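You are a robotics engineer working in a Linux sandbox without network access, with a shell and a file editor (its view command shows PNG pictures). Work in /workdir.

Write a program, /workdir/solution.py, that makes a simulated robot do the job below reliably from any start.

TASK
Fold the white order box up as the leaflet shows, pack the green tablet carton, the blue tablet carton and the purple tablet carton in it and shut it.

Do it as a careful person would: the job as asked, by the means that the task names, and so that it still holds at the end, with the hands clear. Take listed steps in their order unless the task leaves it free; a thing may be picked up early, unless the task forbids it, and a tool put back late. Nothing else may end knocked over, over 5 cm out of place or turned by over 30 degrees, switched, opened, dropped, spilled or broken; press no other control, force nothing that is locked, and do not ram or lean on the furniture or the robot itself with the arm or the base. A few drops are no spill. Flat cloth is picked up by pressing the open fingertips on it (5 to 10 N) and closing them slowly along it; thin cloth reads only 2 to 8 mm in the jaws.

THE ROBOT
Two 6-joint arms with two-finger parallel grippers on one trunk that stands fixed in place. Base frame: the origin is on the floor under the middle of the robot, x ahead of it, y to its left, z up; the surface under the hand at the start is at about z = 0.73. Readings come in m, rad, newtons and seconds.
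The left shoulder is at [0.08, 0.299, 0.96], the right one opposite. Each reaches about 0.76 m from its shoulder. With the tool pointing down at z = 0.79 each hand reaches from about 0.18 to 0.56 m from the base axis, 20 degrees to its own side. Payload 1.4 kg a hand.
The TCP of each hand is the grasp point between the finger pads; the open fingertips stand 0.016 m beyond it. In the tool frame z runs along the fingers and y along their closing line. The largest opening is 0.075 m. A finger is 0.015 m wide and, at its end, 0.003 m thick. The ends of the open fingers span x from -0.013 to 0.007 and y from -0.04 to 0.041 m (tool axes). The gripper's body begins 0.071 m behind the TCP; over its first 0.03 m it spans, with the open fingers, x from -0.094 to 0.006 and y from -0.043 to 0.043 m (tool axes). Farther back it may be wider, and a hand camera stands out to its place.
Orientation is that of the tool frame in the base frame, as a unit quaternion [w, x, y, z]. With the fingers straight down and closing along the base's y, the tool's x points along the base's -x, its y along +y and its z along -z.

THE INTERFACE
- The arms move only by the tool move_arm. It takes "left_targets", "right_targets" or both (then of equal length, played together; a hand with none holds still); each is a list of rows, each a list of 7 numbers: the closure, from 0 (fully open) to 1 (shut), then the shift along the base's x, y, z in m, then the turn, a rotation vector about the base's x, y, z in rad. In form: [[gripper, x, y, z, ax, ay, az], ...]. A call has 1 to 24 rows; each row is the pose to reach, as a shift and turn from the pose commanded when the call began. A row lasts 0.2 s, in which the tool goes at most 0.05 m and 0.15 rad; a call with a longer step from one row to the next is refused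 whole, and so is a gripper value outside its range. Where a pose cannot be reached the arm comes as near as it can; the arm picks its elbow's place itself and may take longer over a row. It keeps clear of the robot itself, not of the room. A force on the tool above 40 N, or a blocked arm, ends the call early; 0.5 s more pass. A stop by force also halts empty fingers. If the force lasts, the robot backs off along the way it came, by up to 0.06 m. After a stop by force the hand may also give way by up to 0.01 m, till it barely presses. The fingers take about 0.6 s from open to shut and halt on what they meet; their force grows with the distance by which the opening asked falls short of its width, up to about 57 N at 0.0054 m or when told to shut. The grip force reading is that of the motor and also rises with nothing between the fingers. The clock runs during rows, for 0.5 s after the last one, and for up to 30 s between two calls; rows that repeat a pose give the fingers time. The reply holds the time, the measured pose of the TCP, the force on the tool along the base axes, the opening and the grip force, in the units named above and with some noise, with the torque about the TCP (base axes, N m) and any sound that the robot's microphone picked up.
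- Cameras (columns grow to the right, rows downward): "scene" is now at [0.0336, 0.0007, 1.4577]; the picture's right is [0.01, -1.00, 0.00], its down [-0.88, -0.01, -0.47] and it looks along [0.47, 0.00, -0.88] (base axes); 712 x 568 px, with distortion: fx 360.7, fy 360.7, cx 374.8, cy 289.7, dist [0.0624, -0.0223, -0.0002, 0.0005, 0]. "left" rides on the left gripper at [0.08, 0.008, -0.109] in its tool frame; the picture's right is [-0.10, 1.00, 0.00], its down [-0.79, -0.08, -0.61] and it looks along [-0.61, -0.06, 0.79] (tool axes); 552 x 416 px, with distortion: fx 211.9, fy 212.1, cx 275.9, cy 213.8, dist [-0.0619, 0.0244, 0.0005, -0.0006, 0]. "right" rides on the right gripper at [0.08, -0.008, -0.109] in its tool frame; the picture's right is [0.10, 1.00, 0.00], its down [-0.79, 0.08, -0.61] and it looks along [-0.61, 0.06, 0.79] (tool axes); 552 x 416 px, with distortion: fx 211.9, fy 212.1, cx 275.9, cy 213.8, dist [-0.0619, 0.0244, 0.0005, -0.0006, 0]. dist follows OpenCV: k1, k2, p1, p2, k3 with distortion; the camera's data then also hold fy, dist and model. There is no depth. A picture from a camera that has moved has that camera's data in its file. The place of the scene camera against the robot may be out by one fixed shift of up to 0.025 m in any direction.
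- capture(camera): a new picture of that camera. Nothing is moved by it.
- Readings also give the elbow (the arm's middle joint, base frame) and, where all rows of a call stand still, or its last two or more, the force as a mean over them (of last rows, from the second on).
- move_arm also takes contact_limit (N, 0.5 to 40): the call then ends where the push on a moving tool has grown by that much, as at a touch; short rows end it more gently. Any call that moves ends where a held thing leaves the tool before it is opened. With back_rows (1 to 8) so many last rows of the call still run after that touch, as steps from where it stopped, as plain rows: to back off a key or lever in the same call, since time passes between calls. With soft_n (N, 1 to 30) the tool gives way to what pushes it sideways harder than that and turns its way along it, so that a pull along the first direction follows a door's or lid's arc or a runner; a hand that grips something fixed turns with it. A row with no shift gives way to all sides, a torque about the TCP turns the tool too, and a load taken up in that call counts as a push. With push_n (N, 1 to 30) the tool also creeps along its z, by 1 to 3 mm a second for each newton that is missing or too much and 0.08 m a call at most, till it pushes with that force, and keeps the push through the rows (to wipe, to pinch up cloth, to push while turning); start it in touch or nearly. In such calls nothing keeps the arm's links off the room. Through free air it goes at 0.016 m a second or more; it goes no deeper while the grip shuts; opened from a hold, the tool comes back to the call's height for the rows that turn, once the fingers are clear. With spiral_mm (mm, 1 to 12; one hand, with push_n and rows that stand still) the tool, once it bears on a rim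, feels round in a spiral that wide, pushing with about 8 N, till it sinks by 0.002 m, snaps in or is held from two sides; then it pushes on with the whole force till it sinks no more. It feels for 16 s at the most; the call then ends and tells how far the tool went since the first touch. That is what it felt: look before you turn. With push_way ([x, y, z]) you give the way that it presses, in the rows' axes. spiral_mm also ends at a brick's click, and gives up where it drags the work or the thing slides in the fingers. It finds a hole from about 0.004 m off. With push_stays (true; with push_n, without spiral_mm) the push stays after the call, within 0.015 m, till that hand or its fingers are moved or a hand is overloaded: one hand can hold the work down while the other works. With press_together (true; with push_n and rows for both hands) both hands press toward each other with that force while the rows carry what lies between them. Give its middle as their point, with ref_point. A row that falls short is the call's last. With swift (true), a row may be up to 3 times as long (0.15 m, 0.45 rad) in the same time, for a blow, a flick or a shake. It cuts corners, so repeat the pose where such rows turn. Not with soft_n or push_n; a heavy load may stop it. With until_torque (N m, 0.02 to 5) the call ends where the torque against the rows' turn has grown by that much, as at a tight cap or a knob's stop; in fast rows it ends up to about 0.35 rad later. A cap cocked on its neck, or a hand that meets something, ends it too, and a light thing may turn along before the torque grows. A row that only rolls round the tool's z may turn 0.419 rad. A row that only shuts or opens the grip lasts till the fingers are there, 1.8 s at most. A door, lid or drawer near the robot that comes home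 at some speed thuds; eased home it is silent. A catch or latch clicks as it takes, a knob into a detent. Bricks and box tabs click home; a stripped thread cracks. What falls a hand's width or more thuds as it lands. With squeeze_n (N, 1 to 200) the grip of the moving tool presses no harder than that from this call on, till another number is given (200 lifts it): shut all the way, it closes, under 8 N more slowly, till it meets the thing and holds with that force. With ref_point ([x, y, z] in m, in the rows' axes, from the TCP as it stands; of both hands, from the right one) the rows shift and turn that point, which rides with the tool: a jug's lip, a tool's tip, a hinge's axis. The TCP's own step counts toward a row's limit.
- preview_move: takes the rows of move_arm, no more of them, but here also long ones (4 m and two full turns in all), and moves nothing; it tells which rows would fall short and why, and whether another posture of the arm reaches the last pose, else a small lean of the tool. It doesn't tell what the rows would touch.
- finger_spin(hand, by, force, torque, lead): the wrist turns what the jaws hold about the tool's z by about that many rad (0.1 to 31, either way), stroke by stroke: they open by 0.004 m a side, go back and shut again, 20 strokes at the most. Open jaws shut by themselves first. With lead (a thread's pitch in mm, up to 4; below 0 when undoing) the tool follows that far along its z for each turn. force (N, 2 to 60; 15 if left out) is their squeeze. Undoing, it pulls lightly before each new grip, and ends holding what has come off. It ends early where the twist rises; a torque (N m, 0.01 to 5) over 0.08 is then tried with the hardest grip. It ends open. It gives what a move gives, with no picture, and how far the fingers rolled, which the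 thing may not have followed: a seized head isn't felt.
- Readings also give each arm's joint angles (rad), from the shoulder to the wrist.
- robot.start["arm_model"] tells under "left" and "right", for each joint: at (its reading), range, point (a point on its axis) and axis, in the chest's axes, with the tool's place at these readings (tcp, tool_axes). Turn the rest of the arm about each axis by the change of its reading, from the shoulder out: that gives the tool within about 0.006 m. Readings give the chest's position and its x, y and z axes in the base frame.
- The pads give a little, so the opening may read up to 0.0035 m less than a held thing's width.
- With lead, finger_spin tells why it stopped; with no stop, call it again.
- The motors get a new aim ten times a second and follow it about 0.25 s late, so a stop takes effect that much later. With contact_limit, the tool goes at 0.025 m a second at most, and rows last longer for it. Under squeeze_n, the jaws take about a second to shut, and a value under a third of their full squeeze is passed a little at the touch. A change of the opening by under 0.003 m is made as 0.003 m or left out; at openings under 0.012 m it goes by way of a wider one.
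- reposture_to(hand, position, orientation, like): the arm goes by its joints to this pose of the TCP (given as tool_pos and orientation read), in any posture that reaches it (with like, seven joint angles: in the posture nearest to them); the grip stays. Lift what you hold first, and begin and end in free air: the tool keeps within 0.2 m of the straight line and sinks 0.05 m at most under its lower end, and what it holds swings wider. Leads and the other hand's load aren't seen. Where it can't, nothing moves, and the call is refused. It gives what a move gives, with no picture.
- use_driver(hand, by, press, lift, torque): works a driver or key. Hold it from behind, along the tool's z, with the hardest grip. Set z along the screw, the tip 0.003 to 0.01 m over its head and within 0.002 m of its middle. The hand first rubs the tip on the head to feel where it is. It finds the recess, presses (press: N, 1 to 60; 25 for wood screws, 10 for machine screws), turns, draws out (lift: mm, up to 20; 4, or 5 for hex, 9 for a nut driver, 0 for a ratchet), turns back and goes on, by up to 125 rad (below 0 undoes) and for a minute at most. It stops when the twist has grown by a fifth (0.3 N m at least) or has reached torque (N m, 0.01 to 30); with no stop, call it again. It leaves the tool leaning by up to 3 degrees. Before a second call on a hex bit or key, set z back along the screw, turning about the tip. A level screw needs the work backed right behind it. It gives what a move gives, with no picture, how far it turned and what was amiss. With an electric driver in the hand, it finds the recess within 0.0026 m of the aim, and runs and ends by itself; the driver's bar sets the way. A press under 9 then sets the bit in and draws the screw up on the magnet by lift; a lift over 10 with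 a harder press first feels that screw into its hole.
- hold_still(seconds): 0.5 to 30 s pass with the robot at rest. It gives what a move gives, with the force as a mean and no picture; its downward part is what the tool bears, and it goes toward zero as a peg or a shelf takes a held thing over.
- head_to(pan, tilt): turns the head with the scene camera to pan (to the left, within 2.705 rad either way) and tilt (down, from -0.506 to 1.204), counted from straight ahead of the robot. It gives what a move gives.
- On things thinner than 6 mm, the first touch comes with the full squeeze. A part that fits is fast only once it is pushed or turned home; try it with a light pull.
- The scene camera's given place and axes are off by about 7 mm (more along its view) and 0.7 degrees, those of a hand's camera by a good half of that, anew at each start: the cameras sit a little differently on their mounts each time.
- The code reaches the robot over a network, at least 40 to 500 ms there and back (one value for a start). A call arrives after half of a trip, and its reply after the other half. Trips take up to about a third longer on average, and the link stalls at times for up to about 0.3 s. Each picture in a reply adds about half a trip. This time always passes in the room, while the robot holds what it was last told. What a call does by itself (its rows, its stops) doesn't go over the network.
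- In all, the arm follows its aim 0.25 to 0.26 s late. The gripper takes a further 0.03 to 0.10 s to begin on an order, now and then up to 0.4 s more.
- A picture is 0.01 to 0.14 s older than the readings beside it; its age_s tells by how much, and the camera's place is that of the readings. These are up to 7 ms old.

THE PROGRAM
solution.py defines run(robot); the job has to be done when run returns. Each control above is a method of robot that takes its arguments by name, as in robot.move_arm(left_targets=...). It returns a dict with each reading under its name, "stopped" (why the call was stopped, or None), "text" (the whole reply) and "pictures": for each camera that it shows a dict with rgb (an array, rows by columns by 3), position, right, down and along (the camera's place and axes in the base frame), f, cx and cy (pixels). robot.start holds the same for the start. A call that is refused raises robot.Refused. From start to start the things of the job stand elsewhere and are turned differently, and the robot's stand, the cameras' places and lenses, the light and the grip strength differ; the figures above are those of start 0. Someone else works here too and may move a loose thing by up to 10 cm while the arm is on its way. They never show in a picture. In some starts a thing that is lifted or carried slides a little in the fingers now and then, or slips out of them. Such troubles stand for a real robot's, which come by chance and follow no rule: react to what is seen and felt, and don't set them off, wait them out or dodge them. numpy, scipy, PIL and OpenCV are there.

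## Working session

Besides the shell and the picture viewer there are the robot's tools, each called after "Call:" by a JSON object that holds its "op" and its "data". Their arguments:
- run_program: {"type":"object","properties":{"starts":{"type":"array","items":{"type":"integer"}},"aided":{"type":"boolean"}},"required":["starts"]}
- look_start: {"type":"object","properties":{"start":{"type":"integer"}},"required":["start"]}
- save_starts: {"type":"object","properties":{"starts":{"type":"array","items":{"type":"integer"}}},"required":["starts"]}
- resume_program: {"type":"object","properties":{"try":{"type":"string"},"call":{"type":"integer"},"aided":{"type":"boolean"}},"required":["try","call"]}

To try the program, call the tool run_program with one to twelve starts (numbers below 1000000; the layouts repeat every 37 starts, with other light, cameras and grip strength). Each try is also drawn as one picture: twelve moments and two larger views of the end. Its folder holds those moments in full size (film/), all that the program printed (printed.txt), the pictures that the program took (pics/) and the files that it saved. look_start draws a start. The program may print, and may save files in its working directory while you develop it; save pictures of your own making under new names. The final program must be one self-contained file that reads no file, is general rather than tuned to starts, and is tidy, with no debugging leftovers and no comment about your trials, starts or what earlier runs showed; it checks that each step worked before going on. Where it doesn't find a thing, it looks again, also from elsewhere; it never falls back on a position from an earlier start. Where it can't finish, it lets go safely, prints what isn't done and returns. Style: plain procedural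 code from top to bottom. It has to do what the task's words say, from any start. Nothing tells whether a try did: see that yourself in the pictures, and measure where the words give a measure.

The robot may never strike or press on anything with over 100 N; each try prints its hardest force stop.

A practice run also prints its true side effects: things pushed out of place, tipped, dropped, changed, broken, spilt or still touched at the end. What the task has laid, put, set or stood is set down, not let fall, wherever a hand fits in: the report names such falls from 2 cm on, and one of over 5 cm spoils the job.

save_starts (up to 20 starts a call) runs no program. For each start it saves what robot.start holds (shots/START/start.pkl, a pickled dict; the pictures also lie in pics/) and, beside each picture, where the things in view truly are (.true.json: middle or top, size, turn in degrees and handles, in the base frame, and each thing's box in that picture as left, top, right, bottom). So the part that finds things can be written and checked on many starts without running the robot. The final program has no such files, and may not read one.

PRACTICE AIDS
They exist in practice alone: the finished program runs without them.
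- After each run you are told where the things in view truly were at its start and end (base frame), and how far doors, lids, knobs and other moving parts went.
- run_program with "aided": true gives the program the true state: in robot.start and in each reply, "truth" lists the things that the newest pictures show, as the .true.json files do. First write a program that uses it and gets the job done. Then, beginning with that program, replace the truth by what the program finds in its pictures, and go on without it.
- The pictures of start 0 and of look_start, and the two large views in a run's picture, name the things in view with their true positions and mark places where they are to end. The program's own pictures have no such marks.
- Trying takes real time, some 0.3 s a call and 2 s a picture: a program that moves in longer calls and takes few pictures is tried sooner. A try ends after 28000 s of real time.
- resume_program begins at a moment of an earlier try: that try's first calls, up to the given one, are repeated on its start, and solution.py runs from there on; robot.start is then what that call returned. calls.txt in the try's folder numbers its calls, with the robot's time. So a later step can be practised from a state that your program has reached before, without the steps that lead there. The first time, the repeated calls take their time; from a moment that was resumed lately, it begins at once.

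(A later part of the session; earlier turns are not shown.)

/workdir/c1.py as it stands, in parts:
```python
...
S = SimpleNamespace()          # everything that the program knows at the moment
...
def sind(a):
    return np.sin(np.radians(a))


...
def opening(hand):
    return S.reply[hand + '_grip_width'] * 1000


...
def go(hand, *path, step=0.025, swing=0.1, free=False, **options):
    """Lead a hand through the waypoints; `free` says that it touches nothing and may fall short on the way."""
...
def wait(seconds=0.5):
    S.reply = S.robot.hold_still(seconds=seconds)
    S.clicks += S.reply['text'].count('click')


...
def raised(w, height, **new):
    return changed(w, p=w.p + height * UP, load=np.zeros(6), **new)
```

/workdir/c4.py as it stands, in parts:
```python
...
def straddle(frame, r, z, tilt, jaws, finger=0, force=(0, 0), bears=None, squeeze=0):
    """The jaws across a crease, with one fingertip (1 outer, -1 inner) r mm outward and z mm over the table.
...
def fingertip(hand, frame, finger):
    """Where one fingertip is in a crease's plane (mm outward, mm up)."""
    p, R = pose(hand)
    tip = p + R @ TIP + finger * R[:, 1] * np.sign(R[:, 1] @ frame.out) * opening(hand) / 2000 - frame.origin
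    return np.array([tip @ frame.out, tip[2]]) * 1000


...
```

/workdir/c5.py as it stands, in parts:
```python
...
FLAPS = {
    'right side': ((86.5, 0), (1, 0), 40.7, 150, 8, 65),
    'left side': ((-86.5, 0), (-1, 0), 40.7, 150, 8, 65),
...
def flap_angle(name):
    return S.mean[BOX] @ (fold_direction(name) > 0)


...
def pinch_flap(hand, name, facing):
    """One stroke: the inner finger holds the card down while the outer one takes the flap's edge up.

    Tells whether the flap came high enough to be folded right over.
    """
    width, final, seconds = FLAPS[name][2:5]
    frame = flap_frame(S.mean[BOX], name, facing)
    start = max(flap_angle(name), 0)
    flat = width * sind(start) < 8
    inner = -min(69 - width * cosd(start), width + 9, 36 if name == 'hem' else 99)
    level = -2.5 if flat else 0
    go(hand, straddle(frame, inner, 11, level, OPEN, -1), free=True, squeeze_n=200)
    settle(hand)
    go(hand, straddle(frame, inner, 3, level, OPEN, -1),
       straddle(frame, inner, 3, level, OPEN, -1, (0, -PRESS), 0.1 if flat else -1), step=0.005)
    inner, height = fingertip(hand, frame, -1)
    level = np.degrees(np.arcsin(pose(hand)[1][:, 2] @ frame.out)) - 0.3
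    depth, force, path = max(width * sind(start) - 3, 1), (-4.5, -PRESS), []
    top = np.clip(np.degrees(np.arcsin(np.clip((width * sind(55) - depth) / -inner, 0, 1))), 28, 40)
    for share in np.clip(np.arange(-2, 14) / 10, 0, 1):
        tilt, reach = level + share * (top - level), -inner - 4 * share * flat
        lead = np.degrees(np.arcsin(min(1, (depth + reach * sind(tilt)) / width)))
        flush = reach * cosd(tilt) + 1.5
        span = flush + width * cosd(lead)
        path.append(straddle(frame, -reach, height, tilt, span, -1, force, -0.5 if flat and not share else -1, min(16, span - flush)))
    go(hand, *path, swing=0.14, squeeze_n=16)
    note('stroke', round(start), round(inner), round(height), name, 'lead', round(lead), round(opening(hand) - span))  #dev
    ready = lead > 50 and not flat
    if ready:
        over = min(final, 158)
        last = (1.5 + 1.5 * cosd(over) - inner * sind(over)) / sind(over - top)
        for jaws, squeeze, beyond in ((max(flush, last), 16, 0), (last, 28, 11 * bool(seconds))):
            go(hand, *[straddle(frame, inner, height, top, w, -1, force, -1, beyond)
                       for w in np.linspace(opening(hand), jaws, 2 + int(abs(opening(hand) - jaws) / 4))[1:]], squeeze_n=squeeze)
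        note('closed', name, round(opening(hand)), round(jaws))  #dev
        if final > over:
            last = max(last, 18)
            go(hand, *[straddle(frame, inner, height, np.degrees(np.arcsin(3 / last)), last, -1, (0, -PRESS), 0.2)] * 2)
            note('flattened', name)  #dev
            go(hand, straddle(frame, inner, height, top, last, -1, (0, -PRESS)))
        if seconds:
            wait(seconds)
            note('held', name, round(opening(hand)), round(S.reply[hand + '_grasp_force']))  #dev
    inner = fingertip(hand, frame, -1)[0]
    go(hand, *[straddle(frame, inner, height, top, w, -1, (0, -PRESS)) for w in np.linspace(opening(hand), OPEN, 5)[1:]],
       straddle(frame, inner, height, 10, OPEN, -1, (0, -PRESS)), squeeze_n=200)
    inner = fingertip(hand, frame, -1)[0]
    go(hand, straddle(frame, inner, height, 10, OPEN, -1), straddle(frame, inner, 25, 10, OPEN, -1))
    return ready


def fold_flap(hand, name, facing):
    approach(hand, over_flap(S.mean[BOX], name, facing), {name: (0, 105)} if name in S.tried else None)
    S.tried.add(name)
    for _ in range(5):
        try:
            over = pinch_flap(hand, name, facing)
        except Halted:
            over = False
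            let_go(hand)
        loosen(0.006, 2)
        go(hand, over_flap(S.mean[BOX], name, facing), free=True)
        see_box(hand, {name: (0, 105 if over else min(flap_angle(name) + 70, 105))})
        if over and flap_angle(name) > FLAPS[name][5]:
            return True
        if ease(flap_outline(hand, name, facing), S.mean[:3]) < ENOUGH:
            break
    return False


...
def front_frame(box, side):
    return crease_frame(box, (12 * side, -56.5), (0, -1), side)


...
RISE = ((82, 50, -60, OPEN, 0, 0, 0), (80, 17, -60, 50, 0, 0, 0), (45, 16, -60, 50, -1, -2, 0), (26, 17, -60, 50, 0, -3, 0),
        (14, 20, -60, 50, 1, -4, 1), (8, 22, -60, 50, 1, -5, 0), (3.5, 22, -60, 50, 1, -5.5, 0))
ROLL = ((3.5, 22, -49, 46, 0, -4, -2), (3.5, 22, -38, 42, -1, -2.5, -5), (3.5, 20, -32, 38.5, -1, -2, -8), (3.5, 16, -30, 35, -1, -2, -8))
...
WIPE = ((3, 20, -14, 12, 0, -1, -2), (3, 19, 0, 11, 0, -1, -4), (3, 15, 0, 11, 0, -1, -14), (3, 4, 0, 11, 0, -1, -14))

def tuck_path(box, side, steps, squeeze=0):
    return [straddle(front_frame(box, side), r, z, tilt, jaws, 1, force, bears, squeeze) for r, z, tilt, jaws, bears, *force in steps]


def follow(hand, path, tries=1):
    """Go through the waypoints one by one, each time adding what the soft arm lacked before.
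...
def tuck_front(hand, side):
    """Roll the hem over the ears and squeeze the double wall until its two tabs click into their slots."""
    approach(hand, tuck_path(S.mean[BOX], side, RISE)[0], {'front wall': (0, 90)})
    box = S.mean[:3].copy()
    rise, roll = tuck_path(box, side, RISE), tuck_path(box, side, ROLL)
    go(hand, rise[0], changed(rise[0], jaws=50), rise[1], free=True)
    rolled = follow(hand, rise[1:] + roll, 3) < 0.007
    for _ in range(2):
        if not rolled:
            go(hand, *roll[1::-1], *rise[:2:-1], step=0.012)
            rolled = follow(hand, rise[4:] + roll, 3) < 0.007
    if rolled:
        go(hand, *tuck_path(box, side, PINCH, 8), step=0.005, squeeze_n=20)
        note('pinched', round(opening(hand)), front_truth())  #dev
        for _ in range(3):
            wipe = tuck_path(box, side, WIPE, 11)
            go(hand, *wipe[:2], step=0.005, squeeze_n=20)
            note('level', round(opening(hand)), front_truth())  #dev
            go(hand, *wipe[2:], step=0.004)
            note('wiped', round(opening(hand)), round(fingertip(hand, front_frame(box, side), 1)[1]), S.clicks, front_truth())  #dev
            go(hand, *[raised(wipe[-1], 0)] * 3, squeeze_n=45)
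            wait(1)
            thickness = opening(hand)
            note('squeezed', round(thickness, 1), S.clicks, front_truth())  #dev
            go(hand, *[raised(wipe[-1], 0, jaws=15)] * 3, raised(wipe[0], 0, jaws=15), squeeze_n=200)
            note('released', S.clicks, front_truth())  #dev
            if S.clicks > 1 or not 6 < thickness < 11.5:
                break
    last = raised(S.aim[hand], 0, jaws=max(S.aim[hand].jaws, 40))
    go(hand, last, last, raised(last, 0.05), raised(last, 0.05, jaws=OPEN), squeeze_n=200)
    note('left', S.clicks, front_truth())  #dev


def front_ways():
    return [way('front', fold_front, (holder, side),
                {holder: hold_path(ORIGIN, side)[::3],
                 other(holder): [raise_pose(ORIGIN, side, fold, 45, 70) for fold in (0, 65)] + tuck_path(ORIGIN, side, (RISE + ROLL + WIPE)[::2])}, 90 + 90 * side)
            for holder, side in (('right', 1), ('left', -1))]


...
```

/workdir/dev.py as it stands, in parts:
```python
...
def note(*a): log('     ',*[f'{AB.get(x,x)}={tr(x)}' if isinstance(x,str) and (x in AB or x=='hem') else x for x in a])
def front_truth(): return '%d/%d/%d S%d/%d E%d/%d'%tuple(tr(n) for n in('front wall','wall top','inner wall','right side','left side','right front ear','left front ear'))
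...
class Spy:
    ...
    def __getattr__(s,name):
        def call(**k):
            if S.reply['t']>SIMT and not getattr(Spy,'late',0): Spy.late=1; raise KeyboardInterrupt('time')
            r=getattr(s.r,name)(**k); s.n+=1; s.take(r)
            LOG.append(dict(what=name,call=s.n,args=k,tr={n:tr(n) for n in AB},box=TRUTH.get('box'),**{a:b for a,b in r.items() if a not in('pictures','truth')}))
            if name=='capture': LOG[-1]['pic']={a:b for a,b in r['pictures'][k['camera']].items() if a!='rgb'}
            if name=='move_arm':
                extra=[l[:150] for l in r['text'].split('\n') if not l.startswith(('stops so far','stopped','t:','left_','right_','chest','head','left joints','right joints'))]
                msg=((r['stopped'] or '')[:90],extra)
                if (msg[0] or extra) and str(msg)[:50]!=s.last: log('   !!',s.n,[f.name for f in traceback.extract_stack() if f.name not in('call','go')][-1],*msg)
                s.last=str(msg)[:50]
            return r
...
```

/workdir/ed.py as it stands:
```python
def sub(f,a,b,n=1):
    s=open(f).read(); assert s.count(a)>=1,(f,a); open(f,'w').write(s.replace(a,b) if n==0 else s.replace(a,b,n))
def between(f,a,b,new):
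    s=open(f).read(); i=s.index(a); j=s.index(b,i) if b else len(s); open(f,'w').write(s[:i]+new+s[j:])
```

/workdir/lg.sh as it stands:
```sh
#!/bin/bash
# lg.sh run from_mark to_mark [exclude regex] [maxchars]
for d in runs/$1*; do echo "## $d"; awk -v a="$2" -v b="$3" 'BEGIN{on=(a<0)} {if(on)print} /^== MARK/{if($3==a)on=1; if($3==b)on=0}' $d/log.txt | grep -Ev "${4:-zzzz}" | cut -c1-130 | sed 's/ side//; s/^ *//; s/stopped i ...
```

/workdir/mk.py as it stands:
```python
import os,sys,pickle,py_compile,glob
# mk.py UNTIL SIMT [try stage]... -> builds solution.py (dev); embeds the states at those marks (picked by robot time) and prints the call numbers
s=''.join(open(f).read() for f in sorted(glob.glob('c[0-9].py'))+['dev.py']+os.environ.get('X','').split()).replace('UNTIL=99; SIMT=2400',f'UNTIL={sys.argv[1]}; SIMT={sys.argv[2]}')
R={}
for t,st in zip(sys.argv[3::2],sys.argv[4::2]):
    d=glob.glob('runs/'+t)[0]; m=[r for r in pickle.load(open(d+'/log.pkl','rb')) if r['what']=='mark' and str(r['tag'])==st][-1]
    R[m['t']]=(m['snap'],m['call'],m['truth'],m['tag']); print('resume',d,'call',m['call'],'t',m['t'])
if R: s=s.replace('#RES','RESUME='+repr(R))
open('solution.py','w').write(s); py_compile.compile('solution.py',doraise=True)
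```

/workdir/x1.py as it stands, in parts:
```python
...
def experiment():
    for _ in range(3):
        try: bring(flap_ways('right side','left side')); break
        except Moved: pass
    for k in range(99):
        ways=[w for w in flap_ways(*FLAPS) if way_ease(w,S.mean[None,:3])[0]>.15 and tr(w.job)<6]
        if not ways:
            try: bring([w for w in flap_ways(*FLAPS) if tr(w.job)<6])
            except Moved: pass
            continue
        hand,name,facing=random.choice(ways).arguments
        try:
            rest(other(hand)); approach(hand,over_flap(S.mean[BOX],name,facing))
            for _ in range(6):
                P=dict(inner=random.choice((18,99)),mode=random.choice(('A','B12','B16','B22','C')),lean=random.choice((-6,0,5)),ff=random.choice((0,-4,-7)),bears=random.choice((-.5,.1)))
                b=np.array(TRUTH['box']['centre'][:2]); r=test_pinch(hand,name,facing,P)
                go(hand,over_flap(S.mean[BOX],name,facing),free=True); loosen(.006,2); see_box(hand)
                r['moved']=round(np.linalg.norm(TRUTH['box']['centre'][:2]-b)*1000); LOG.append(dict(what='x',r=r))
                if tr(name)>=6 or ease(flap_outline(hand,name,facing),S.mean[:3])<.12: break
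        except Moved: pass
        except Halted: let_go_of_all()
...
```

```bash
cd /workdir; for s in 3 5 6 13 4; do grep -E "held|MARK [24]" runs/064_start$s/log.txt | tr -s ' ' | tr '\n' '|'; echo; ./lg.sh 064_start$s 4 5 "look|way|plan|grip|leg|^ *[0-3] .*E[78]./[78].$" 1300; done
```

```text
 !! 97 pinch_flap stopped in row 17 (right hand): the held thing left the tool; the commanded pose is now th []| held Ls=133 9 6| !! 124 pinch_flap stopped in row 17 (right hand): the held thing left the tool; the commanded pose is now th []| held Rs=138 10 8|== MARK 2 call 143 t 312 [ 0.34 -0.08 -94.67] Rs81 Ls78|== MARK 4 call 272 t 563 [ 0.35 0.17 24.01] Rs81 Ls79 Rfe82 Lfe89 Rbe89 Lbe87 wt48 iw3| !! 354 follow stopped in row 2 (right hand): the held thing left the tool; the commanded pose is now the []| !! 359 follow stopped in row 2 (right hand): the held thing left the tool; the commanded pose is now the []| !! 394 follow stopped in row 1 (right hand): the held thing left the tool; the commanded pose is now the []| !! 423 follow stopped in row 2 (right hand): the held thing left the tool; the commanded pose is now the []| !! 428 follow stopped in row 1 (right hand): the held thing left the tool; the commanded pose is now the []| !! 459 follow stopped in row 1 (right hand): the held thing left the tool; the commanded pose is now the []|
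## runs/064_start3
4 [2 1] 65/70/5 S80/78 E84/89|5 [1 -0] 76/59/4 S80/78 E86/89|6 [-2 -0] 87/60/7 S80/79 E95/98|7 [0 3] 90/74/10 S85/85 E100/105|8 [2 3] 88/90/10 S90/91 E98/105|9 [0 -2] 86/94/12 S91/92 E94/101|pinched 31 85/94/16 S91/92 E93/98|level 25 85/85/40 S90/92 E92/95|wiped 13 27 0 88/98/59 S90/90 E90/90|squeezed 13.0 0 89/96/61 S90/90 E90/90|released 0 88/96/62 S90/90 E90/90|left 0 50/56/34 S82/78 E88/87|4 [0 -1] 71/56/34 S82/78 E88/87|5 [1 -1] 77/56/34 S82/78 E88/88|6 [1 3] 76/56/34 S82/79 E88/88|!! 354 follow 2 (right hand): LEFT|7 [3 0] 74/63/40 S82/82 E86/86|!! 359 follow 2 (right hand): LEFT|8 [2 3] 78/73/46 S89/89 E88/88|9 [0 -2] 78/73/51 S90/90 E89/89|pinched 24 83/52/87 S90/90 E89/89|level 14 89/79/88 S88/88 E90/90|wiped 14 20 0 89/78/88 S88/88 E90/90|squeezed 11.5 0 91/71/99 S88/88 E92/92|released 0 88/77/91 S88/88 E89/89|left 0 52/56/54 S82/79 E87/86|4 [1 2] 60/54/52 S82/78 E87/89|5 [1 1] 70/52/51 S82/78 E87/95|6 [2 4] 66/52/51 S82/79 E87/91|7 [-1 1] 77/50/55 S82/82 E87/104|8 [-1 -2] 80/50/57 S82/84 E91/109|!! 394 follow 1 (right hand): LEFT|0 [0 -0] 52/55/54 S82/78 E86/90|1 [-2 -0] 52/55/54 S82/78 E86/90|2 [-1 -2] 52/55/54 S82/78 E86/90|3 [0 1] 53/55/54 S82/78 E86/90|4 [2 1] 64/53/52 S82/78 E86/92|5 [2 1] 73/51/51 S82/78 E86/98|6 [2 4] 68/52/50 S82/79 E86/91|!! 423 follow 2 (righ
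 !! 88 pinch_flap stopped in row 17 (left hand): the held thing left the tool; the commanded pose is now the []| held Rs=134 9 6| held Ls=141 8 11|== MARK 2 call 145 t 292 [ 0.35 0.08 -98.51] Rs78 Ls83|== MARK 4 call 296 t 564 [ 0.36 -0.06 54.06] Rs79 Ls83 Rfe80 Lfe88 Rbe89 Lbe83 wt51 iw2|
## runs/064_start5
4 [2 0] 69/68/4 S77/83 E84/88|5 [2 1] 79/58/3 S77/83 E87/88|6 [-1 3] 91/63/4 S80/84 E106/98|7 [1 1] 91/70/9 S83/84 E109/101|8 [1 1] 91/84/10 S90/89 E110/101|9 [1 -3] 91/90/12 S92/90 E106/98|pinched 29 91/90/13 S92/90 E105/97|level 21 91/91/14 S92/90 E104/97|wiped 21 34 0 91/91/15 S92/90 E103/97|squeezed 9.7 0 91/99/54 S92/91 E92/91|released 0 90/97/57 S90/90 E90/90|level 15 89/98/58 S90/90 E90/90|wiped 15 26 0 89/98/58 S90/90 E90/90|squeezed 15.0 0 89/96/61 S90/90 E90/90|released 0 88/77/91 S88/88 E89/89|left 0 52/56/46 S79/84 E87/88|4 [1 0] 71/54/45 S79/84 E89/88|5 [2 0] 80/52/44 S79/84 E96/88|6 [3 4] 74/52/43 S79/84 E89/88|7 [0 3] 85/52/48 S82/84 E99/89|8 [2 2] 84/60/54 S86/84 E95/88|9 [1 -1] 85/62/59 S87/85 E93/89|pinched 19 88/72/83 S87/87 E89/89|level 15 89/81/84 S88/88 E90/90|wiped 15 21 0 89/80/84 S88/88 E91/90|squeezed 8.5 0 90/71/110 S88/88 E90/90|released 0 90/70/108 S88/88 E90/90|level 10 90/69/108 S88/88 E90/90|!! 388 tuck_front [heard: click, click]|wiped 9 6 2 90/83/98 S89/89 E90/90|squeezed 8.5 2 90/83/98 S89/89 E90/90|released 2 89/82/97 S89/89 E90/90|left 2 89/82/97 S89/89 E90/90|== MARK 5 call 395 t 715 [0.37 0.02 173.79] Rs89 Ls89 Rfe90 Lfe90 Rbe89 Lbe83 fw89 wt82 iw97|
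 !! 90 pinch_flap stopped in row 17 (left hand): the held thing left the tool; the commanded pose is now the []| held Ls=134 8 8| !! 115 pinch_flap stopped in row 17 (left hand): the held thing left the tool; the commanded pose is now the []| held Rs=65 26 23| held Rs=144 13 6|== MARK 2 call 147 t 342 [ 0.35 0.1 -94.85] Rs85 Ls77 Rfe-3 Rbe-4|== MARK 4 call 290 t 639 [ 0.34 -0.09 51.2 ] Rs85 Ls78 Rfe83 Lfe89 Rbe89 Lbe92 wt45 iw3| !! 402 follow stopped in row 2 (left hand): the held thing left the tool; the commanded pose is now the []| !! 405 follow stopped in row 1 (left hand): the held thing left the tool; the commanded pose is now the []| !! 458 follow stopped in row 2 (left hand): the held thing left the tool; the commanded pose is now the []|
## runs/064_start6
4 [2 -0] 67/66/5 S84/78 E86/89|5 [2 -1] 75/60/5 S84/78 E87/89|6 [-2 -1] 87/61/5 S84/79 E92/99|7 [-1 6] 91/83/10 S88/88 E99/108|8 [2 2] 91/93/10 S90/92 E94/103|9 [0 -2] 90/93/12 S90/92 E93/102|pinched 28 90/93/14 S90/92 E93/101|level 19 90/94/16 S90/92 E93/99|wiped 19 30 0 90/95/19 S90/92 E93/98|squeezed 13.1 0 90/98/56 S90/92 E90/91|released 0 89/76/93 S88/88 E89/89|left 0 52/57/47 S86/78 E88/87|4 [2 -0] 64/56/46 S86/78 E88/88|5 [2 -1] 73/54/45 S86/78 E88/93|6 [1 0] 75/53/45 S86/78 E88/94|7 [-1 3] 83/52/53 S86/84 E89/106|8 [2 4] 82/66/59 S88/88 E89/89|9 [2 1] 82/68/62 S88/88 E89/89|pinched 23 86/67/81 S89/89 E89/89|level 15 89/82/82 S88/88 E90/90|wiped 15 18 0 89/82/83 S88/88 E90/90|squeezed 13.6 0 90/76/90 S88/88 E90/91|released 0 89/75/94 S88/88 E89/89|left 0 52/56/52 S86/78 E88/86|4 [1 -1] 65/54/50 S86/78 E88/93|5 [1 -1] 76/51/48 S86/78 E88/101|6 [0 4] 73/51/48 S86/78 E88/92|7 [0 2] 83/49/54 S86/83 E89/107|!! 402 follow 2 (left hand): LEFT|8 [0 2] 79/59/61 S86/89 E88/97|!! 405 follow 1 (left hand): LEFT|9 [0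 3] 82/65/66 S89/89 E89/89|pinched 27 84/58/84 S89/89 E89/89|level 14 89/78/90 S88/88 E90/90|wiped 14 17 0 89/77/90 S88/88 E90/90|squeezed 8.5 0 90/70/110 S88/88 E90/90|released 0 90/70/108 S88/88 E90/90|level 9 90/70/108 S88/88 E90/90|wiped 9 21 0 90/70/108 S88/88 E90/90|s
 !! 122 pinch_flap stopped in row 17 (left hand): the held thing left the tool; the commanded pose is now the []| held Ls=13 5 0| held Ls=142 13 5| !! 182 pinch_flap stopped in row 17 (left hand): the held thing left the tool; the commanded pose is now the []| held Rs=138 10 9|== MARK 2 call 201 t 375 [ 0.39 0.16 200.24] Rs81 Ls83|== MARK 4 call 337 t 583 [ 0.39 0.13 124.02] Rs81 Ls84 Rfe88 Lfe87 Rbe86 Lbe90 wt52 iw3| !! 428 follow stopped in row 1 (left hand): the held thing left the tool; the commanded pose is now the []| !! 517 follow stopped in row 2 (left hand): the held thing left the tool; the commanded pose is now the []| !! 601 follow stopped in row 2 (left hand): the held thing left the tool; the commanded pose is now the []| !! 606 follow stopped in row 1 (left hand): the held thing left the tool; the commanded pose is now the []| !! 664 follow stopped in row 1 (left hand): the held thing left the tool; the commanded pose is now the []| !! 705 follow stopped in row 2 (left hand): the held thing left the tool; the commanded pose is now the []| !! 710 follow stopped in row 2 (left hand): the held thing left the tool; the commanded pose is now the []|
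## runs/064_start13
4 [2 -0] 65/71/5 S81/84 E88/87|5 [2 -0] 76/62/4 S81/84 E88/87|6 [-1 1] 86/64/8 S81/84 E94/91|7 [1 4] 89/85/9 S88/88 E97/96|8 [0 3] 90/93/10 S91/91 E97/96|9 [-1 -2] 89/97/11 S91/90 E94/93|pinched 22 88/98/43 S92/90 E91/91|level 16 88/98/58 S92/90 E90/90|wiped 15 23 0 89/98/58 S92/90 E90/90|squeezed 14.9 0 88/97/60 S91/90 E90/90|released 0 88/76/92 S88/89 E89/89|left 0 50/57/47 S81/84 E88/88|4 [2 0] 66/57/47 S81/84 E88/88|5 [2 -1] 77/56/47 S81/84 E88/88|6 [2 3] 70/55/46 S81/84 E89/88|7 [0 3] 82/57/49 S84/84 E96/88|8 [1 6] 82/64/60 S87/87 E89/89|!! 428 follow 1 (left hand): LEFT|9 [0 2] 82/65/62 S88/88 E89/89|pinched 22 87/73/84 S89/89 E89/89|level 16 88/82/82 S89/89 E89/89|wiped 16 15 0 88/82/83 S89/89 E89/89|squeezed 13.3 0 90/74/94 S88/88 E90/90|released 0 88/76/92 S88/88 E89/89|left 0 51/57/53 S81/84 E86/88|4 [2 1] 63/56/52 S81/84 E87/88|5 [1 -1] 77/53/51 S81/84 E93/88|6 [1 -1] 80/52/50 S82/84 E93/88|7 [4 3] 65/58/61 S88/88 E87/87|8 [3 -0] 70/57/65 S89/89 E88/88|9 [2 -3] 72/55/69 S90/90 E88/88|pinched 28 76/37/92 S90/90 E89/89|level 14 89/78/89 S88/88 E90/90|wiped 13 19 0 89/77/90 S88/88 E90/90|squeezed 8.7 0 90/70/110 S88/88 E90/90|released 0 88/77/91 S88/88 E89/89|level 14 89/75/94 S88/88 E90/90|wiped 14 15 0 89/75/94 S88/88 E90/90|squeezed 8.7 0 90/70/110 S88/88 E90/90|releas
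 !! 72 pinch_flap stopped in row 17 (right hand): the held thing left the tool; the commanded pose is now th []| held Ls=140 10 8| !! 99 pinch_flap stopped in row 17 (right hand): the held thing left the tool; the commanded pose is now th []| held Rs=115 7 0|== MARK 2 call 118 t 213 [ 0.35 -0.06 -96.31] Rs70 Ls82|== MARK 4 call 271 t 464 [ 0.38 -0.1 -304.76] Rs70 Ls83 Rfe80 Lfe90 Rbe88 Lbe84 wt53 iw3| !! 453 follow stopped in row 1 (left hand): the held thing left the tool; the commanded pose is now the []| !! 813 follow stopped in row 1 (left hand): the held thing left the tool; the commanded pose is now the []|
## runs/064_start4
4 [1 0] 70/66/5 S70/83 E84/89|5 [1 -1] 81/54/3 S70/83 E93/89|6 [-2 -1] 91/57/4 S73/83 E110/97|7 [0 -1] 91/69/7 S78/85 E118/100|8 [-1 -2] 91/73/12 S83/85 E122/101|9 [-1 -3] 91/85/10 S92/89 E126/100|pinched 28 91/86/10 S92/89 E125/100|level 4 91/87/2 S88/88 E118/100|wiped 0 35 0 91/90/0 S89/89 E119/101|squeezed 0.0 0 91/91/-1 S90/90 E119/101|released 0 66/98/3 S88/88 E89/87|left 0 52/55/3 S71/83 E80/89|4 [1 -0] 75/59/4 S70/83 E86/89|5 [1 3] 81/57/3 S70/83 E95/89|6 [-2 0] 91/58/3 S73/84 E110/97|7 [1 1] 91/70/7 S79/84 E118/101|8 [0 -2] 91/73/11 S83/85 E122/101|9 [-1 -3] 91/85/10 S92/89 E125/100|pinched 24 91/86/9 S92/89 E124/100|level 14 91/88/6 S91/89 E123/101|wiped 0 35 0 91/90/-1 S89/89 E118/102|squeezed 0.0 0 91/90/-1 S90/89 E117/102|released 0 71/93/4 S86/87 E93/87|left 0 53/55/3 S71/83 E80/90|0 [0 -0] 53/55/3 S71/83 E80/90|1 [-1 -1] 53/55/3 S71/83 E80/90|2 [0 0] 66/59/3 S71/83 E80/90|3 [-2 -4] 71/60/3 S70/83 E82/90|4 [2 -1] 73/59/3 S70/83 E84/90|5 [2 1] 82/55/3 S70/83 E94/90|6 [-1 2] 91/59/4 S73/84 E111/98|7 [2 2] 91/70/8 S80/84 E120/102|8 [1 -0] 91/76/12 S85/86 E124/101|9 [-1 -3] 91/86/10 S92/89 E126/101|pinched 26 91/86/9 S92/89 E126/101|level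 12 91/88/5 S91/89 E123/101|wiped 0 35 0 91/91/-2 S90/90 E120/101|squeezed 0.0 0 91/92/-2 S90/90 E120/101|released 0 67/98/2 S87/88 E90
```

```bash
cd /workdir; cat > e.py <<'E'
from ed import *
sub('c5.py',"""        for jaws, squeeze, beyond in ((max(flush, last), 16, 0), (last, 28, 11 * bool(seconds))):
            go(hand, *[straddle(frame, inner, height, top, w, -1, force, -1, beyond)
""","""        for jaws, squeeze in ((max(flush, last), 16), (last, 28)):
            go(hand, *[straddle(frame, inner, height, top, w, -1, force)
""")
sub('c5.py',"""    top = np.clip(np.degrees(np.arcsin(np.clip((width * sind(55) - depth) / -inner, 0, 1))), 28, 40)
""","""    top = np.clip(np.degrees(np.arcsin(np.clip((width * sind(55) - depth) / -inner, 0, 1))), 40 if hold else 28, 40)
""")
sub('c5.py',"    flat = width * sind(start) < 8\n","    flat, hold = width * sind(start) < 8, seconds and start > 48\n")
sub('c5.py',"        if seconds:\n            wait(seconds)","        if hold:\n            wait(seconds)")
sub('c5.py',"    return ready\n","    return ready and (hold or not seconds)\n")
sub('c5.py',"{name: (0, 105 if over else min(flap_angle(name) + 70, 105))}","{name: (0, 105 if over else min(flap_angle(name) + 75, 105))}")
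sub('c5.py',"    for _ in range(5):\n        try:\n            over","    for _ in range(6):\n        try:\n            over")
sub('c5.py',"150, 8, 65)","150, 8, 72)",0)
between('c5.py',"ROLL = ","\n\ndef tuck_path",'''ROLL = ((3.5, 22, -49, 46, 0, -4, -2), (3.5, 22, -37, 43, -1, -2.5, -5), (3.5, 18, -33, 40, -1, -2, -9), (3.5, 12, -32, 37, -1, -2, -13))
PINCH = ((3, 13, -32, 30, -1, -2, -12), (3, 14, -30, 23, -1, -2, -7), (3, 17, -20, 17, -1, -2, -3))
SQUEEZE = ((3, 18, 0, 22, 0, -1, -2), (3, 13, 0, 25, 0, -1, -4))
SHUT = ((3, 13, 0, 10, 0, -1, -2), (3, 4, 0, 10, 0, -1, -14))
''')
between('c5.py',"    if rolled:\n        go(hand, *tuck_path(box, side, PINCH","    last = raised(S.aim[hand], 0, jaws=max",'''    if rolled:
        go(hand, *tuck_path(box, side, PINCH, 8), step=0.005, squeeze_n=35)
        note('pinched', round(opening(hand)), front_truth())  #dev
        shut = tuck_path(box, side, SHUT, 10)
        for _ in range(3):
            go(hand, *tuck_path(box, side, SQUEEZE), step=0.005, squeeze_n=200)
            note('level', round(fingertip(hand, front_frame(box, side), 1)[1]), front_truth())  #dev
            go(hand, *[shut[0]] * 3)
            wait(1)
            note('squeezed', round(opening(hand), 1), round(fingertip(hand, front_frame(box, side), 1)[1]), front_truth())  #dev
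            if not 6 < opening(hand) < 16:
                break
            for force in (30, 22, 16, 12, 8):
                if S.clicks < 2:
                    go(hand, *[shut[1]] * 4, squeeze_n=force)
                    note(force, round(opening(hand), 1), round(fingertip(hand, front_frame(box, side), 1)[1]), S.clicks, front_truth()[:9])  #dev
            if S.clicks > 1:
                break
''')
sub('c5.py',"(RISE + ROLL + WIPE)[::2]","(RISE + ROLL + SQUEEZE + SHUT)[::2]")
sub('c5.py',"rolled = follow(hand, rise[1:] + roll, 3) < 0.007","rolled = follow(hand, rise[1:] + roll, 3) < 0.009")
sub('c5.py',"rolled = follow(hand, rise[4:] + roll, 3) < 0.007","rolled = follow(hand, rise[4:] + roll, 3) < 0.009")
sub('dev.py',"if (msg[0] or extra) and str(msg)[:50]!=s.last:","if (msg[0] and 'left the tool' not in msg[0] or extra) and str(msg)[:50]!=s.last:")
E
python3 e.py; python3 mk.py 5 300 064_start13 4 064_start6 4; python3 mock.py 063_start5 1 | tail -3; python3 mk.py 5 1000; grep -h "look.*[RL]s" runs/064*/log.txt | grep -oE "[RL]s[0-9]+/[0-9]+" | awk -F'[s/]' '$3>55{printf "%d:%d ",$3,$2-$3}'
```

```text
resume runs/064_start13 call 337 t 582.9
resume runs/064_start6 call 290 t 639.2
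063_start5 ok 0 warn 7 legs 294 calls 684 s cpu 9

84:5 81:7 78:6 81:1 83:1 70:9 70:8 71:11 78:2 83:1 78:1 85:3 88:-8 
```

Call:
{"op": "run_program", "data": {"starts": [4,13,7,10,12], "aided": true}}

```text
start 4: the program ran to its end; ended at 605 s after 387 calls; force stops 0; side effects: none; picture: runs/065_start4/film.png
truly, at the start (base frame, m): white order box middle [0.359, 0.01, 0.731], turned -93.0 degrees; green tablet carton middle [0.303, 0.261, 0.738], turned -142.0 degrees; white order box inside top [0.361, 0.01, 0.733], turned -93.0 degrees; blue tablet carton middle [0.516, 0.186, 0.738], turned -15.0 degrees; purple tablet carton middle [0.472, -0.189, 0.738], turned 132.0 degrees; white order box right front ear middle [0.275, -0.093, 0.731], turned to -0.0 degrees (shut 90.0, open 0.0); white order box right side middle [0.354, -0.097, 0.731], turned to 0.0 degrees (shut 90.0, open 0.0); white order box right back ear middle [0.43, -0.1, 0.731], turned to 0.0 degrees (shut 90.0, open 0.0); white order box front wall middle [0.282, 0.014, 0.731], turned to -0.0 degrees (shut 90.0, open 0.0); white order box wall top middle [0.258, 0.015, 0.731], turned to -0.0 degrees (shut 90.0, open 0.0); white order box inner wall middle [0.234, 0.016, 0.731], turned to 0.0 degrees (shut 90.0, open 0.0); white order box back wall middle [0.436, 0.006, 0.731], turned to -0.0 degrees (shut 90.0, open 0.0); white order box left front ear middle [0.286, 0.121, 0.731], turned to -0.0 degrees (shut 90.0, open 0.0); white order box left side middle [0.364, 0.117, 0.731], turned to 0.0 degrees (shut 90.0, open 0.0); white order box right lid wing middle [0.506, -0.094, 0.731], turned to 0.0 degrees (shut 90.0, open 0.0); white order box lid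 middle [0.508, 0.003, 0.731], turned to -0.0 degrees (shut 90.0, open 0.0)
truly, at the end (base frame, m): white order box middle [0.353, 0.014, 0.731], turned -177.0 degrees; green tablet carton middle [0.283, 0.288, 0.738], turned -89.0 degrees; white order box inside top [0.353, 0.013, 0.733], turned -177.0 degrees; blue tablet carton middle [0.516, 0.186, 0.738], turned -15.0 degrees; purple tablet carton middle [0.264, -0.348, 0.738], turned -91.0 degrees; white order box wall top middle [0.35, 0.068, 0.773], turned to 79.9 degrees (shut 90.0, open 0.0); white order box front wall middle [0.349, 0.071, 0.752], turned to 89.4 degrees (shut 90.0, open 0.0); white order box inner wall middle [0.35, 0.064, 0.754], turned to 98.9 degrees (shut 90.0, open 0.0); white order box right front ear middle [0.288, 0.064, 0.753], turned to 89.5 degrees (shut 90.0, open 0.0); white order box right side middle [0.266, 0.009, 0.752], turned to 88.4 degrees (shut 90.0, open 0.0); white order box right back ear middle [0.292, -0.043, 0.752], turned to 87.8 degrees (shut 90.0, open 0.0); white order box back wall middle [0.357, -0.063, 0.732], turned to 0.1 degrees (shut 90.0, open 0.0); white order box left back ear middle [0.419, -0.036, 0.752], turned to 88.1 degrees (shut 90.0, open 0.0); white order box left side middle [0.439, 0.019, 0.752], turned to 88.4 degrees (shut 90.0, open 0.0); white order box lid middle [0.361, -0.135, 0.732], turned to -0.1 degrees (shut 90.0, open 0.0); white order box right lid wing middle [0.264, -0.142, 0.732], turned to 0.4 degrees (shut 90.0, open 0.0)
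truly, parts that move: white order box right front ear turns from 90 (shut) to 0 (open) degrees: -0 at the start, -27.9 to 171.7 on the way, 89.5 at the end; white order box right side turns from 90 (shut) to 0 (open) degrees: 0 at the start, 0 to 146.5 on the way, 88.4 at the end; white order box right back ear turns from 90 (shut) to 0 (open) degrees: 0 at the start, -27.9 to 172 on the way, 87.8 at the end; white order box front wall turns from 90 (shut) to 0 (open) degrees: -0 at the start, -0.2 to 90 on the way, 89.4 at the end; white order box wall top turns from 90 (shut) to 0 (open) degrees: -0 at the start, -0 to 100.8 on the way, 79.9 at the end; white order box inner wall turns from 90 (shut) to 0 (open) degrees: 0 at the start, -2.6 to 109.9 on the way, 98.9 at the end; white order box back wall turns from 90 (shut) to 0 (open) degrees: -0 at the start, -0.3 to 0.5 on the way, 0.1 at the end; white order box left front ear turns from 90 (shut) to 0 (open) degrees: -0 at the start, -21.6 to 172 on the way, 89.5 at the end

start 13: the program ran to its end; ended at 689 s after 419 calls; force stops 1, the hardest at 40 N; side effects: none; picture: runs/065_start13/film.png
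truly, at the start (base frame, m): white order box middle [0.382, 0.03, 0.731], turned 170.0 degrees; green tablet carton middle [0.351, 0.243, 0.738], turned 105.0 degrees; white order box inside top [0.381, 0.028, 0.733], turned 170.0 degrees; blue tablet carton middle [0.487, 0.234, 0.738], turned -141.0 degrees; purple tablet carton middle [0.524, -0.239, 0.738], turned -83.0 degrees; white order box lid middle [0.356, -0.117, 0.731], turned to -0.0 degrees (shut 90.0, open 0.0); white order box inner wall middle [0.403, 0.152, 0.731], turned to 0.0 degrees (shut 90.0, open 0.0); white order box right lid wing middle [0.26, -0.103, 0.731], turned to 0.0 degrees (shut 90.0, open 0.0); white order box wall top middle [0.399, 0.129, 0.731], turned to -0.0 degrees (shut 90.0, open 0.0); white order box front wall middle [0.395, 0.106, 0.731], turned to -0.0 degrees (shut 90.0, open 0.0); white order box lid flap middle [0.344, -0.184, 0.731], turned to 0.0 degrees (shut 90.0, open 0.0); white order box right front ear middle [0.29, 0.126, 0.731], turned to -0.0 degrees (shut 90.0, open 0.0); white order box back wall middle [0.368, -0.046, 0.731], turned to -0.0 degrees (shut 90.0, open 0.0); white order box right back ear middle [0.263, -0.027, 0.731], turned to 0.0 degrees (shut 90.0, open 0.0); white order box left lid wing middle [0.451, -0.136, 0.731], turned to 0.0 degrees (shut 90.0, open 0.0); white order box right side middle [0.276, 0.048, 0.731], turned to 0.0 degrees (shut 90.0, open 0.0)
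truly, at the end (base frame, m): white order box middle [0.388, 0.059, 0.731], turned 164.0 degrees; green tablet carton middle [0.28, -0.366, 0.738], turned 90.0 degrees; white order box inside top [0.388, 0.057, 0.733], turned 164.0 degrees; purple tablet carton middle [0.524, -0.239, 0.738], turned -83.0 degrees; white order box wall top middle [0.403, 0.11, 0.773], turned to 80.7 degrees (shut 90.0, open 0.0); white order box inner wall middle [0.402, 0.107, 0.753], turned to 98.2 degrees (shut 90.0, open 0.0); white order box front wall middle [0.404, 0.114, 0.752], turned to 89.3 degrees (shut 90.0, open 0.0); white order box right front ear middle [0.344, 0.127, 0.753], turned to 89.5 degrees (shut 90.0, open 0.0); white order box right back ear middle [0.312, 0.025, 0.752], turned to 88.5 degrees (shut 90.0, open 0.0); white order box right side middle [0.305, 0.083, 0.752], turned to 88.5 degrees (shut 90.0, open 0.0); white order box back wall middle [0.367, -0.015, 0.732], turned to 0.0 degrees (shut 90.0, open 0.0); white order box left back ear middle [0.435, -0.009, 0.752], turned to 91.7 degrees (shut 90.0, open 0.0); white order box left side middle [0.472, 0.035, 0.752], turned to 88.5 degrees (shut 90.0, open 0.0); white order box lid middle [0.347, -0.084, 0.732], turned to 0.1 degrees (shut 90.0, open 0.0); white order box right lid wing middle [0.253, -0.059, 0.732], turned to 0.5 degrees (shut 90.0, open 0.0); white order box left lid wing middle [0.439, -0.114, 0.732], turned to 0.6 degrees (shut 90.0, open 0.0)
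truly, parts that move: white order box lid turns from 90 (shut) to 0 (open) degrees: -0 at the start, -0.2 to 0.4 on the way, 0.1 at the end; white order box inner wall turns from 90 (shut) to 0 (open) degrees: 0 at the start, -2.2 to 110.8 on the way, 98.2 at the end; white order box right lid wing turns from 90 (shut) to 0 (open) degrees: 0 at the start, 0 to 0.6 on the way, 0.5 at the end; white order box wall top turns from 90 (shut) to 0 (open) degrees: -0 at the start, -0 to 98.2 on the way, 80.7 at the end; white order box front wall turns from 90 (shut) to 0 (open) degrees: -0 at the start, -0.3 to 90.7 on the way, 89.3 at the end; white order box lid flap turns from 90 (shut) to 0 (open) degrees: 0 at the start, 0 to 0 on the way, 0 at the end; white order box right front ear turns from 90 (shut) to 0 (open) degrees: -0 at the start, -27.9 to 172 on the way, 89.5 at the end; white order box back wall turns from 90 (shut) to 0 (open) degrees: -0 at the start, -0.3 to 1.3 on the way, 0 at the end

start 7: the program ran to its end; ended at 1000 s after 577 calls; force stops 1, the hardest at 40 N; side effects: none; picture: runs/065_start7/film.png
truly, at the start (base frame, m): white order box middle [0.4, -0.059, 0.731], turned -88.0 degrees; green tablet carton middle [0.267, 0.171, 0.738], turned 113.0 degrees; white order box inside top [0.401, -0.059, 0.733], turned -88.0 degrees; blue tablet carton middle [0.428, 0.13, 0.738], turned 142.0 degrees; purple tablet carton middle [0.371, -0.259, 0.738], turned 173.0 degrees; white order box right front ear middle [0.324, -0.168, 0.731], turned to -0.0 degrees (shut 90.0, open 0.0); white order box right side middle [0.403, -0.166, 0.731], turned to -0.0 degrees (shut 90.0, open 0.0); white order box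 front wall middle [0.323, -0.061, 0.731], turned to -0.0 degrees (shut 90.0, open 0.0); white order box right back ear middle [0.48, -0.163, 0.731], turned to 0.0 degrees (shut 90.0, open 0.0); white order box wall top middle [0.299, -0.062, 0.731], turned to -0.0 degrees (shut 90.0, open 0.0); white order box inner wall middle [0.275, -0.063, 0.731], turned to -0.0 degrees (shut 90.0, open 0.0); white order box back wall middle [0.477, -0.056, 0.731], turned to -0.0 degrees (shut 90.0, open 0.0); white order box right lid wing middle [0.554, -0.151, 0.731], turned to 0.0 degrees (shut 90.0, open 0.0); white order box left front ear middle [0.318, 0.045, 0.732], turned to -0.0 degrees (shut 90.0, open 0.0); white order box left side middle [0.396, 0.048, 0.731], turned to -0.0 degrees (shut 90.0, open 0.0); white order box lid middle [0.549, -0.054, 0.732], turned to 0.0 degrees (shut 90.0, open 0.0)
truly, at the end (base frame, m): white order box middle [0.35, 0.009, 0.731], turned 6.0 degrees; green tablet carton middle [0.275, -0.399, 0.738], turned -91.0 degrees; white order box inside top [0.35, 0.011, 0.733], turned 6.0 degrees; blue tablet carton middle [0.277, -0.485, 0.738], turned -121.0 degrees; purple tablet carton middle [0.263, -0.577, 0.738], turned 89.0 degrees; grooved post middle [0.393, -0.474, 0.794], turned -90.0 degrees; grooved post middle [0.393, -0.53, 0.794], turned -90.0 degrees; grooved post middle [0.393, -0.586, 0.794], turned -90.0 degrees; peg board middle [0.393, -0.53, 0.744], turned -90.0 degrees; white order box lid flap middle [0.329, 0.225, 0.732], turned to 0.0 degrees (shut 90.0, open 0.0); battery middle [0.503, -0.523, 0.755], turned -90.0 degrees; battery middle [0.503, -0.585, 0.755], turned -90.0 degrees
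truly, parts that move: white order box right front ear turns from 90 (shut) to 0 (open) degrees: -0 at the start, -17.2 to 172 on the way, 89.5 at the end; white order box right side turns from 90 (shut) to 0 (open) degrees: -0 at the start, -0 to 142 on the way, 88.9 at the end; white order box front wall turns from 90 (shut) to 0 (open) degrees: -0 at the start, -0.2 to 90.6 on the way, 89.4 at the end; white order box right back ear turns from 90 (shut) to 0 (open) degrees: 0 at the start, -17.2 to 172 on the way, 89.5 at the end; white order box wall top turns from 90 (shut) to 0 (open) degrees: -0 at the start, -0.1 to 99.8 on the way, 79.8 at the end; white order box inner wall turns from 90 (shut) to 0 (open) degrees: -0 at the start, -1.1 to 112 on the way, 99 at the end; white order box back wall turns from 90 (shut) to 0 (open) degrees: -0 at the start, -0.4 to 1.1 on the way, 0 at the end; white order box right lid wing turns from 90 (shut) to 0 (open) degrees: 0 at the start, 0 to 0.5 on the way, 0.4 at the end

start 10: the program ran to its end; ended at 954 s after 545 calls; force stops 1, the hardest at 40 N; side effects: none; picture: runs/065_start10/film.png
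truly, at the start (base frame, m): white order box middle [0.471, -0.092, 0.731], turned 96.0 degrees; green tablet carton middle [0.333, 0.162, 0.738], turned -123.0 degrees; white order box inside top [0.469, -0.092, 0.733], turned 96.0 degrees; blue tablet carton middle [0.219, 0.185, 0.738], turned 126.0 degrees; purple tablet carton middle [0.344, -0.271, 0.738], turned -149.0 degrees; white order box left back ear middle [0.407, -0.206, 0.731], turned to 0.0 degrees (shut 90.0, open 0.0); white order box left lid wing middle [0.331, -0.205, 0.731], turned to 0.0 degrees (shut 90.0, open 0.0); white order box left side middle [0.483, -0.198, 0.731], turned to 0.0 degrees (shut 90.0, open 0.0); white order box back wall middle [0.394, -0.1, 0.731], turned to -0.0 degrees (shut 90.0, open 0.0); white order box lid middle [0.323, -0.108, 0.731], turned to -0.0 degrees (shut 90.0, open 0.0); white order box right back ear middle [0.383, 0.006, 0.731], turned to 0.0 degrees (shut 90.0, open 0.0); white order box right side middle [0.459, 0.015, 0.731], turned to 0.0 degrees (shut 90.0, open 0.0); grooved post middle [0.343, -0.474, 0.794], turned -90.0 degrees; white order box right lid wing middle [0.309, -0.012, 0.731], turned to 0.0 degrees (shut 90.0, open 0.0); white order box lid flap middle [0.256, -0.116, 0.731], turned to 0.0 degrees (shut 90.0, open 0.0); white order box left front ear middle [0.561, -0.189, 0.731], turned to -0.0 degrees (shut 90.0, open 0.0)
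truly, at the end (base frame, m): white order box middle [0.391, -0.036, 0.731], turned -15.0 degrees; green tablet carton middle [0.252, -0.396, 0.738], turned -89.0 degrees; white order box inside top [0.391, -0.035, 0.733], turned -15.0 degrees; blue tablet carton middle [0.219, 0.185, 0.738], turned 126.0 degrees; purple tablet carton middle [0.188, -0.588, 0.738], turned 60.0 degrees; grooved post middle [0.343, -0.53, 0.794], turned -90.0 degrees; grooved post middle [0.343, -0.474, 0.794], turned -90.0 degrees; grooved post middle [0.343, -0.586, 0.794], turned -90.0 degrees; peg board middle [0.343, -0.53, 0.744], turned -90.0 degrees; battery middle [0.453, -0.523, 0.755], turned -90.0 degrees; battery middle [0.453, -0.585, 0.755], turned -90.0 degrees
truly, parts that move: white order box left back ear turns from 90 (shut) to 0 (open) degrees: 0 at the start, -27.2 to 167.9 on the way, 84.9 at the end; white order box left lid wing turns from 90 (shut) to 0 (open) degrees: 0 at the start, 0 to 0.4 on the way, 0.3 at the end; white order box left side turns from 90 (shut) to 0 (open) degrees: 0 at the start, 0 to 145.7 on the way, 88.8 at the end; white order box back wall turns from 90 (shut) to 0 (open) degrees: -0 at the start, -0.7 to 1.8 on the way, 0.1 at the end; white order box lid turns from 90 (shut) to 0 (open) degrees: -0 at the start, -0.2 to 0.8 on the way, -0 at the end; white order box right back ear turns from 90 (shut) to 0 (open) degrees: 0 at the start, -26.9 to 157.1 on the way, 78.6 at the end; white order box right side turns from 90 (shut) to 0 (open) degrees: 0 at the start, 0 to 145.6 on the way, 88.5 at the end; white order box right lid wing turns from 90 (shut) to 0 (open) degrees: 0 at the start, -0.4 to 0.3 on the way, 0.3 at the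 end

start 12: the program ran to its end; ended at 635 s after 358 calls; force stops 0; side effects: none; picture: runs/065_start12/film.png
truly, at the start (base frame, m): white order box middle [0.389, 0.05, 0.731], turned -115.0 degrees; green tablet carton middle [0.354, 0.259, 0.738], turned 77.0 degrees; white order box inside top [0.39, 0.049, 0.733], turned -115.0 degrees; blue tablet carton middle [0.561, 0.239, 0.738], turned 109.0 degrees; purple tablet carton middle [0.525, -0.199, 0.738], turned -86.0 degrees; white order box right side middle [0.343, -0.047, 0.731], turned to 0.0 degrees (shut 90.0, open 0.0); white order box right front ear middle [0.272, -0.013, 0.731], turned to -0.0 degrees (shut 90.0, open 0.0); white order box right back ear middle [0.412, -0.079, 0.731], turned to 0.0 degrees (shut 90.0, open 0.0); white order box front wall middle [0.319, 0.083, 0.731], turned to -0.0 degrees (shut 90.0, open 0.0); white order box right lid wing middle [0.485, -0.102, 0.731], turned to 0.0 degrees (shut 90.0, open 0.0); white order box back wall middle [0.459, 0.017, 0.731], turned to -0.0 degrees (shut 90.0, open 0.0); white order box wall top middle [0.297, 0.093, 0.731], turned to -0.0 degrees (shut 90.0, open 0.0); white order box inner wall middle [0.276, 0.103, 0.731], turned to -0.0 degrees (shut 90.0, open 0.0); white order box left front ear middle [0.363, 0.18, 0.731], turned to -0.0 degrees (shut 90.0, open 0.0); white order box lid middle [0.524, -0.014, 0.731], turned to -0.0 degrees (shut 90.0, open 0.0); white order box left side middle [0.435, 0.147, 0.731], turned to 0.0 degrees (shut 90.0, open 0.0)
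truly, at the end (base frame, m): white order box middle [0.373, 0.1, 0.731], turned 177.0 degrees; green tablet carton middle [0.321, -0.295, 0.738], turned 112.0 degrees; white order box inside top [0.373, 0.098, 0.733], turned 177.0 degrees; blue tablet carton middle [0.561, 0.239, 0.738], turned 109.0 degrees; purple tablet carton middle [0.299, -0.398, 0.738], turned 59.0 degrees; white order box wall top middle [0.377, 0.154, 0.773], turned to 80.4 degrees (shut 90.0, open 0.0); white order box front wall middle [0.377, 0.157, 0.752], turned to 89.3 degrees (shut 90.0, open 0.0); white order box inner wall middle [0.376, 0.15, 0.753], turned to 98.5 degrees (shut 90.0, open 0.0); white order box right front ear middle [0.316, 0.157, 0.752], turned to 89.5 degrees (shut 90.0, open 0.0); white order box right side middle [0.287, 0.105, 0.752], turned to 90.0 degrees (shut 90.0, open 0.0); white order box right back ear middle [0.307, 0.049, 0.752], turned to 85.4 degrees (shut 90.0, open 0.0); white order box back wall middle [0.369, 0.023, 0.732], turned to 0.2 degrees (shut 90.0, open 0.0); white order box left back ear middle [0.434, 0.043, 0.752], turned to 89.8 degrees (shut 90.0, open 0.0); white order box left side middle [0.46, 0.095, 0.752], turned to 88.5 degrees (shut 90.0, open 0.0); white order box lid middle [0.364, -0.049, 0.732], turned to -0.0 degrees (shut 90.0, open 0.0); white order box right lid wing middle [0.268, -0.046, 0.732], turned to 0.5 degrees (shut 90.0, open 0.0)
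truly, parts that move: white order box right side turns from 90 (shut) to 0 (open) degrees: 0 at the start, 0 to 147.4 on the way, 90 at the end; white order box right front ear turns from 90 (shut) to 0 (open) degrees: -0 at the start, -31.9 to 172 on the way, 89.5 at the end; white order box right back ear turns from 90 (shut) to 0 (open) degrees: 0 at the start, -31.9 to 168.2 on the way, 85.4 at the end; white order box front wall turns from 90 (shut) to 0 (open) degrees: -0 at the start, -0.2 to 90.7 on the way, 89.3 at the end; white order box right lid wing turns from 90 (shut) to 0 (open) degrees: 0 at the start, 0 to 0.6 on the way, 0.5 at the end; white order box back wall turns from 90 (shut) to 0 (open) degrees: -0 at the start, -0.3 to 1.4 on the way, 0.2 at the end; white order box wall top turns from 90 (shut) to 0 (open) degrees: -0 at the start, -0.1 to 98.2 on the way, 80.4 at the end; white order box inner wall turns from 90 (shut) to 0 (open) degrees: -0 at the start, -0.5 to 109 on the way, 98.5 at the end
```

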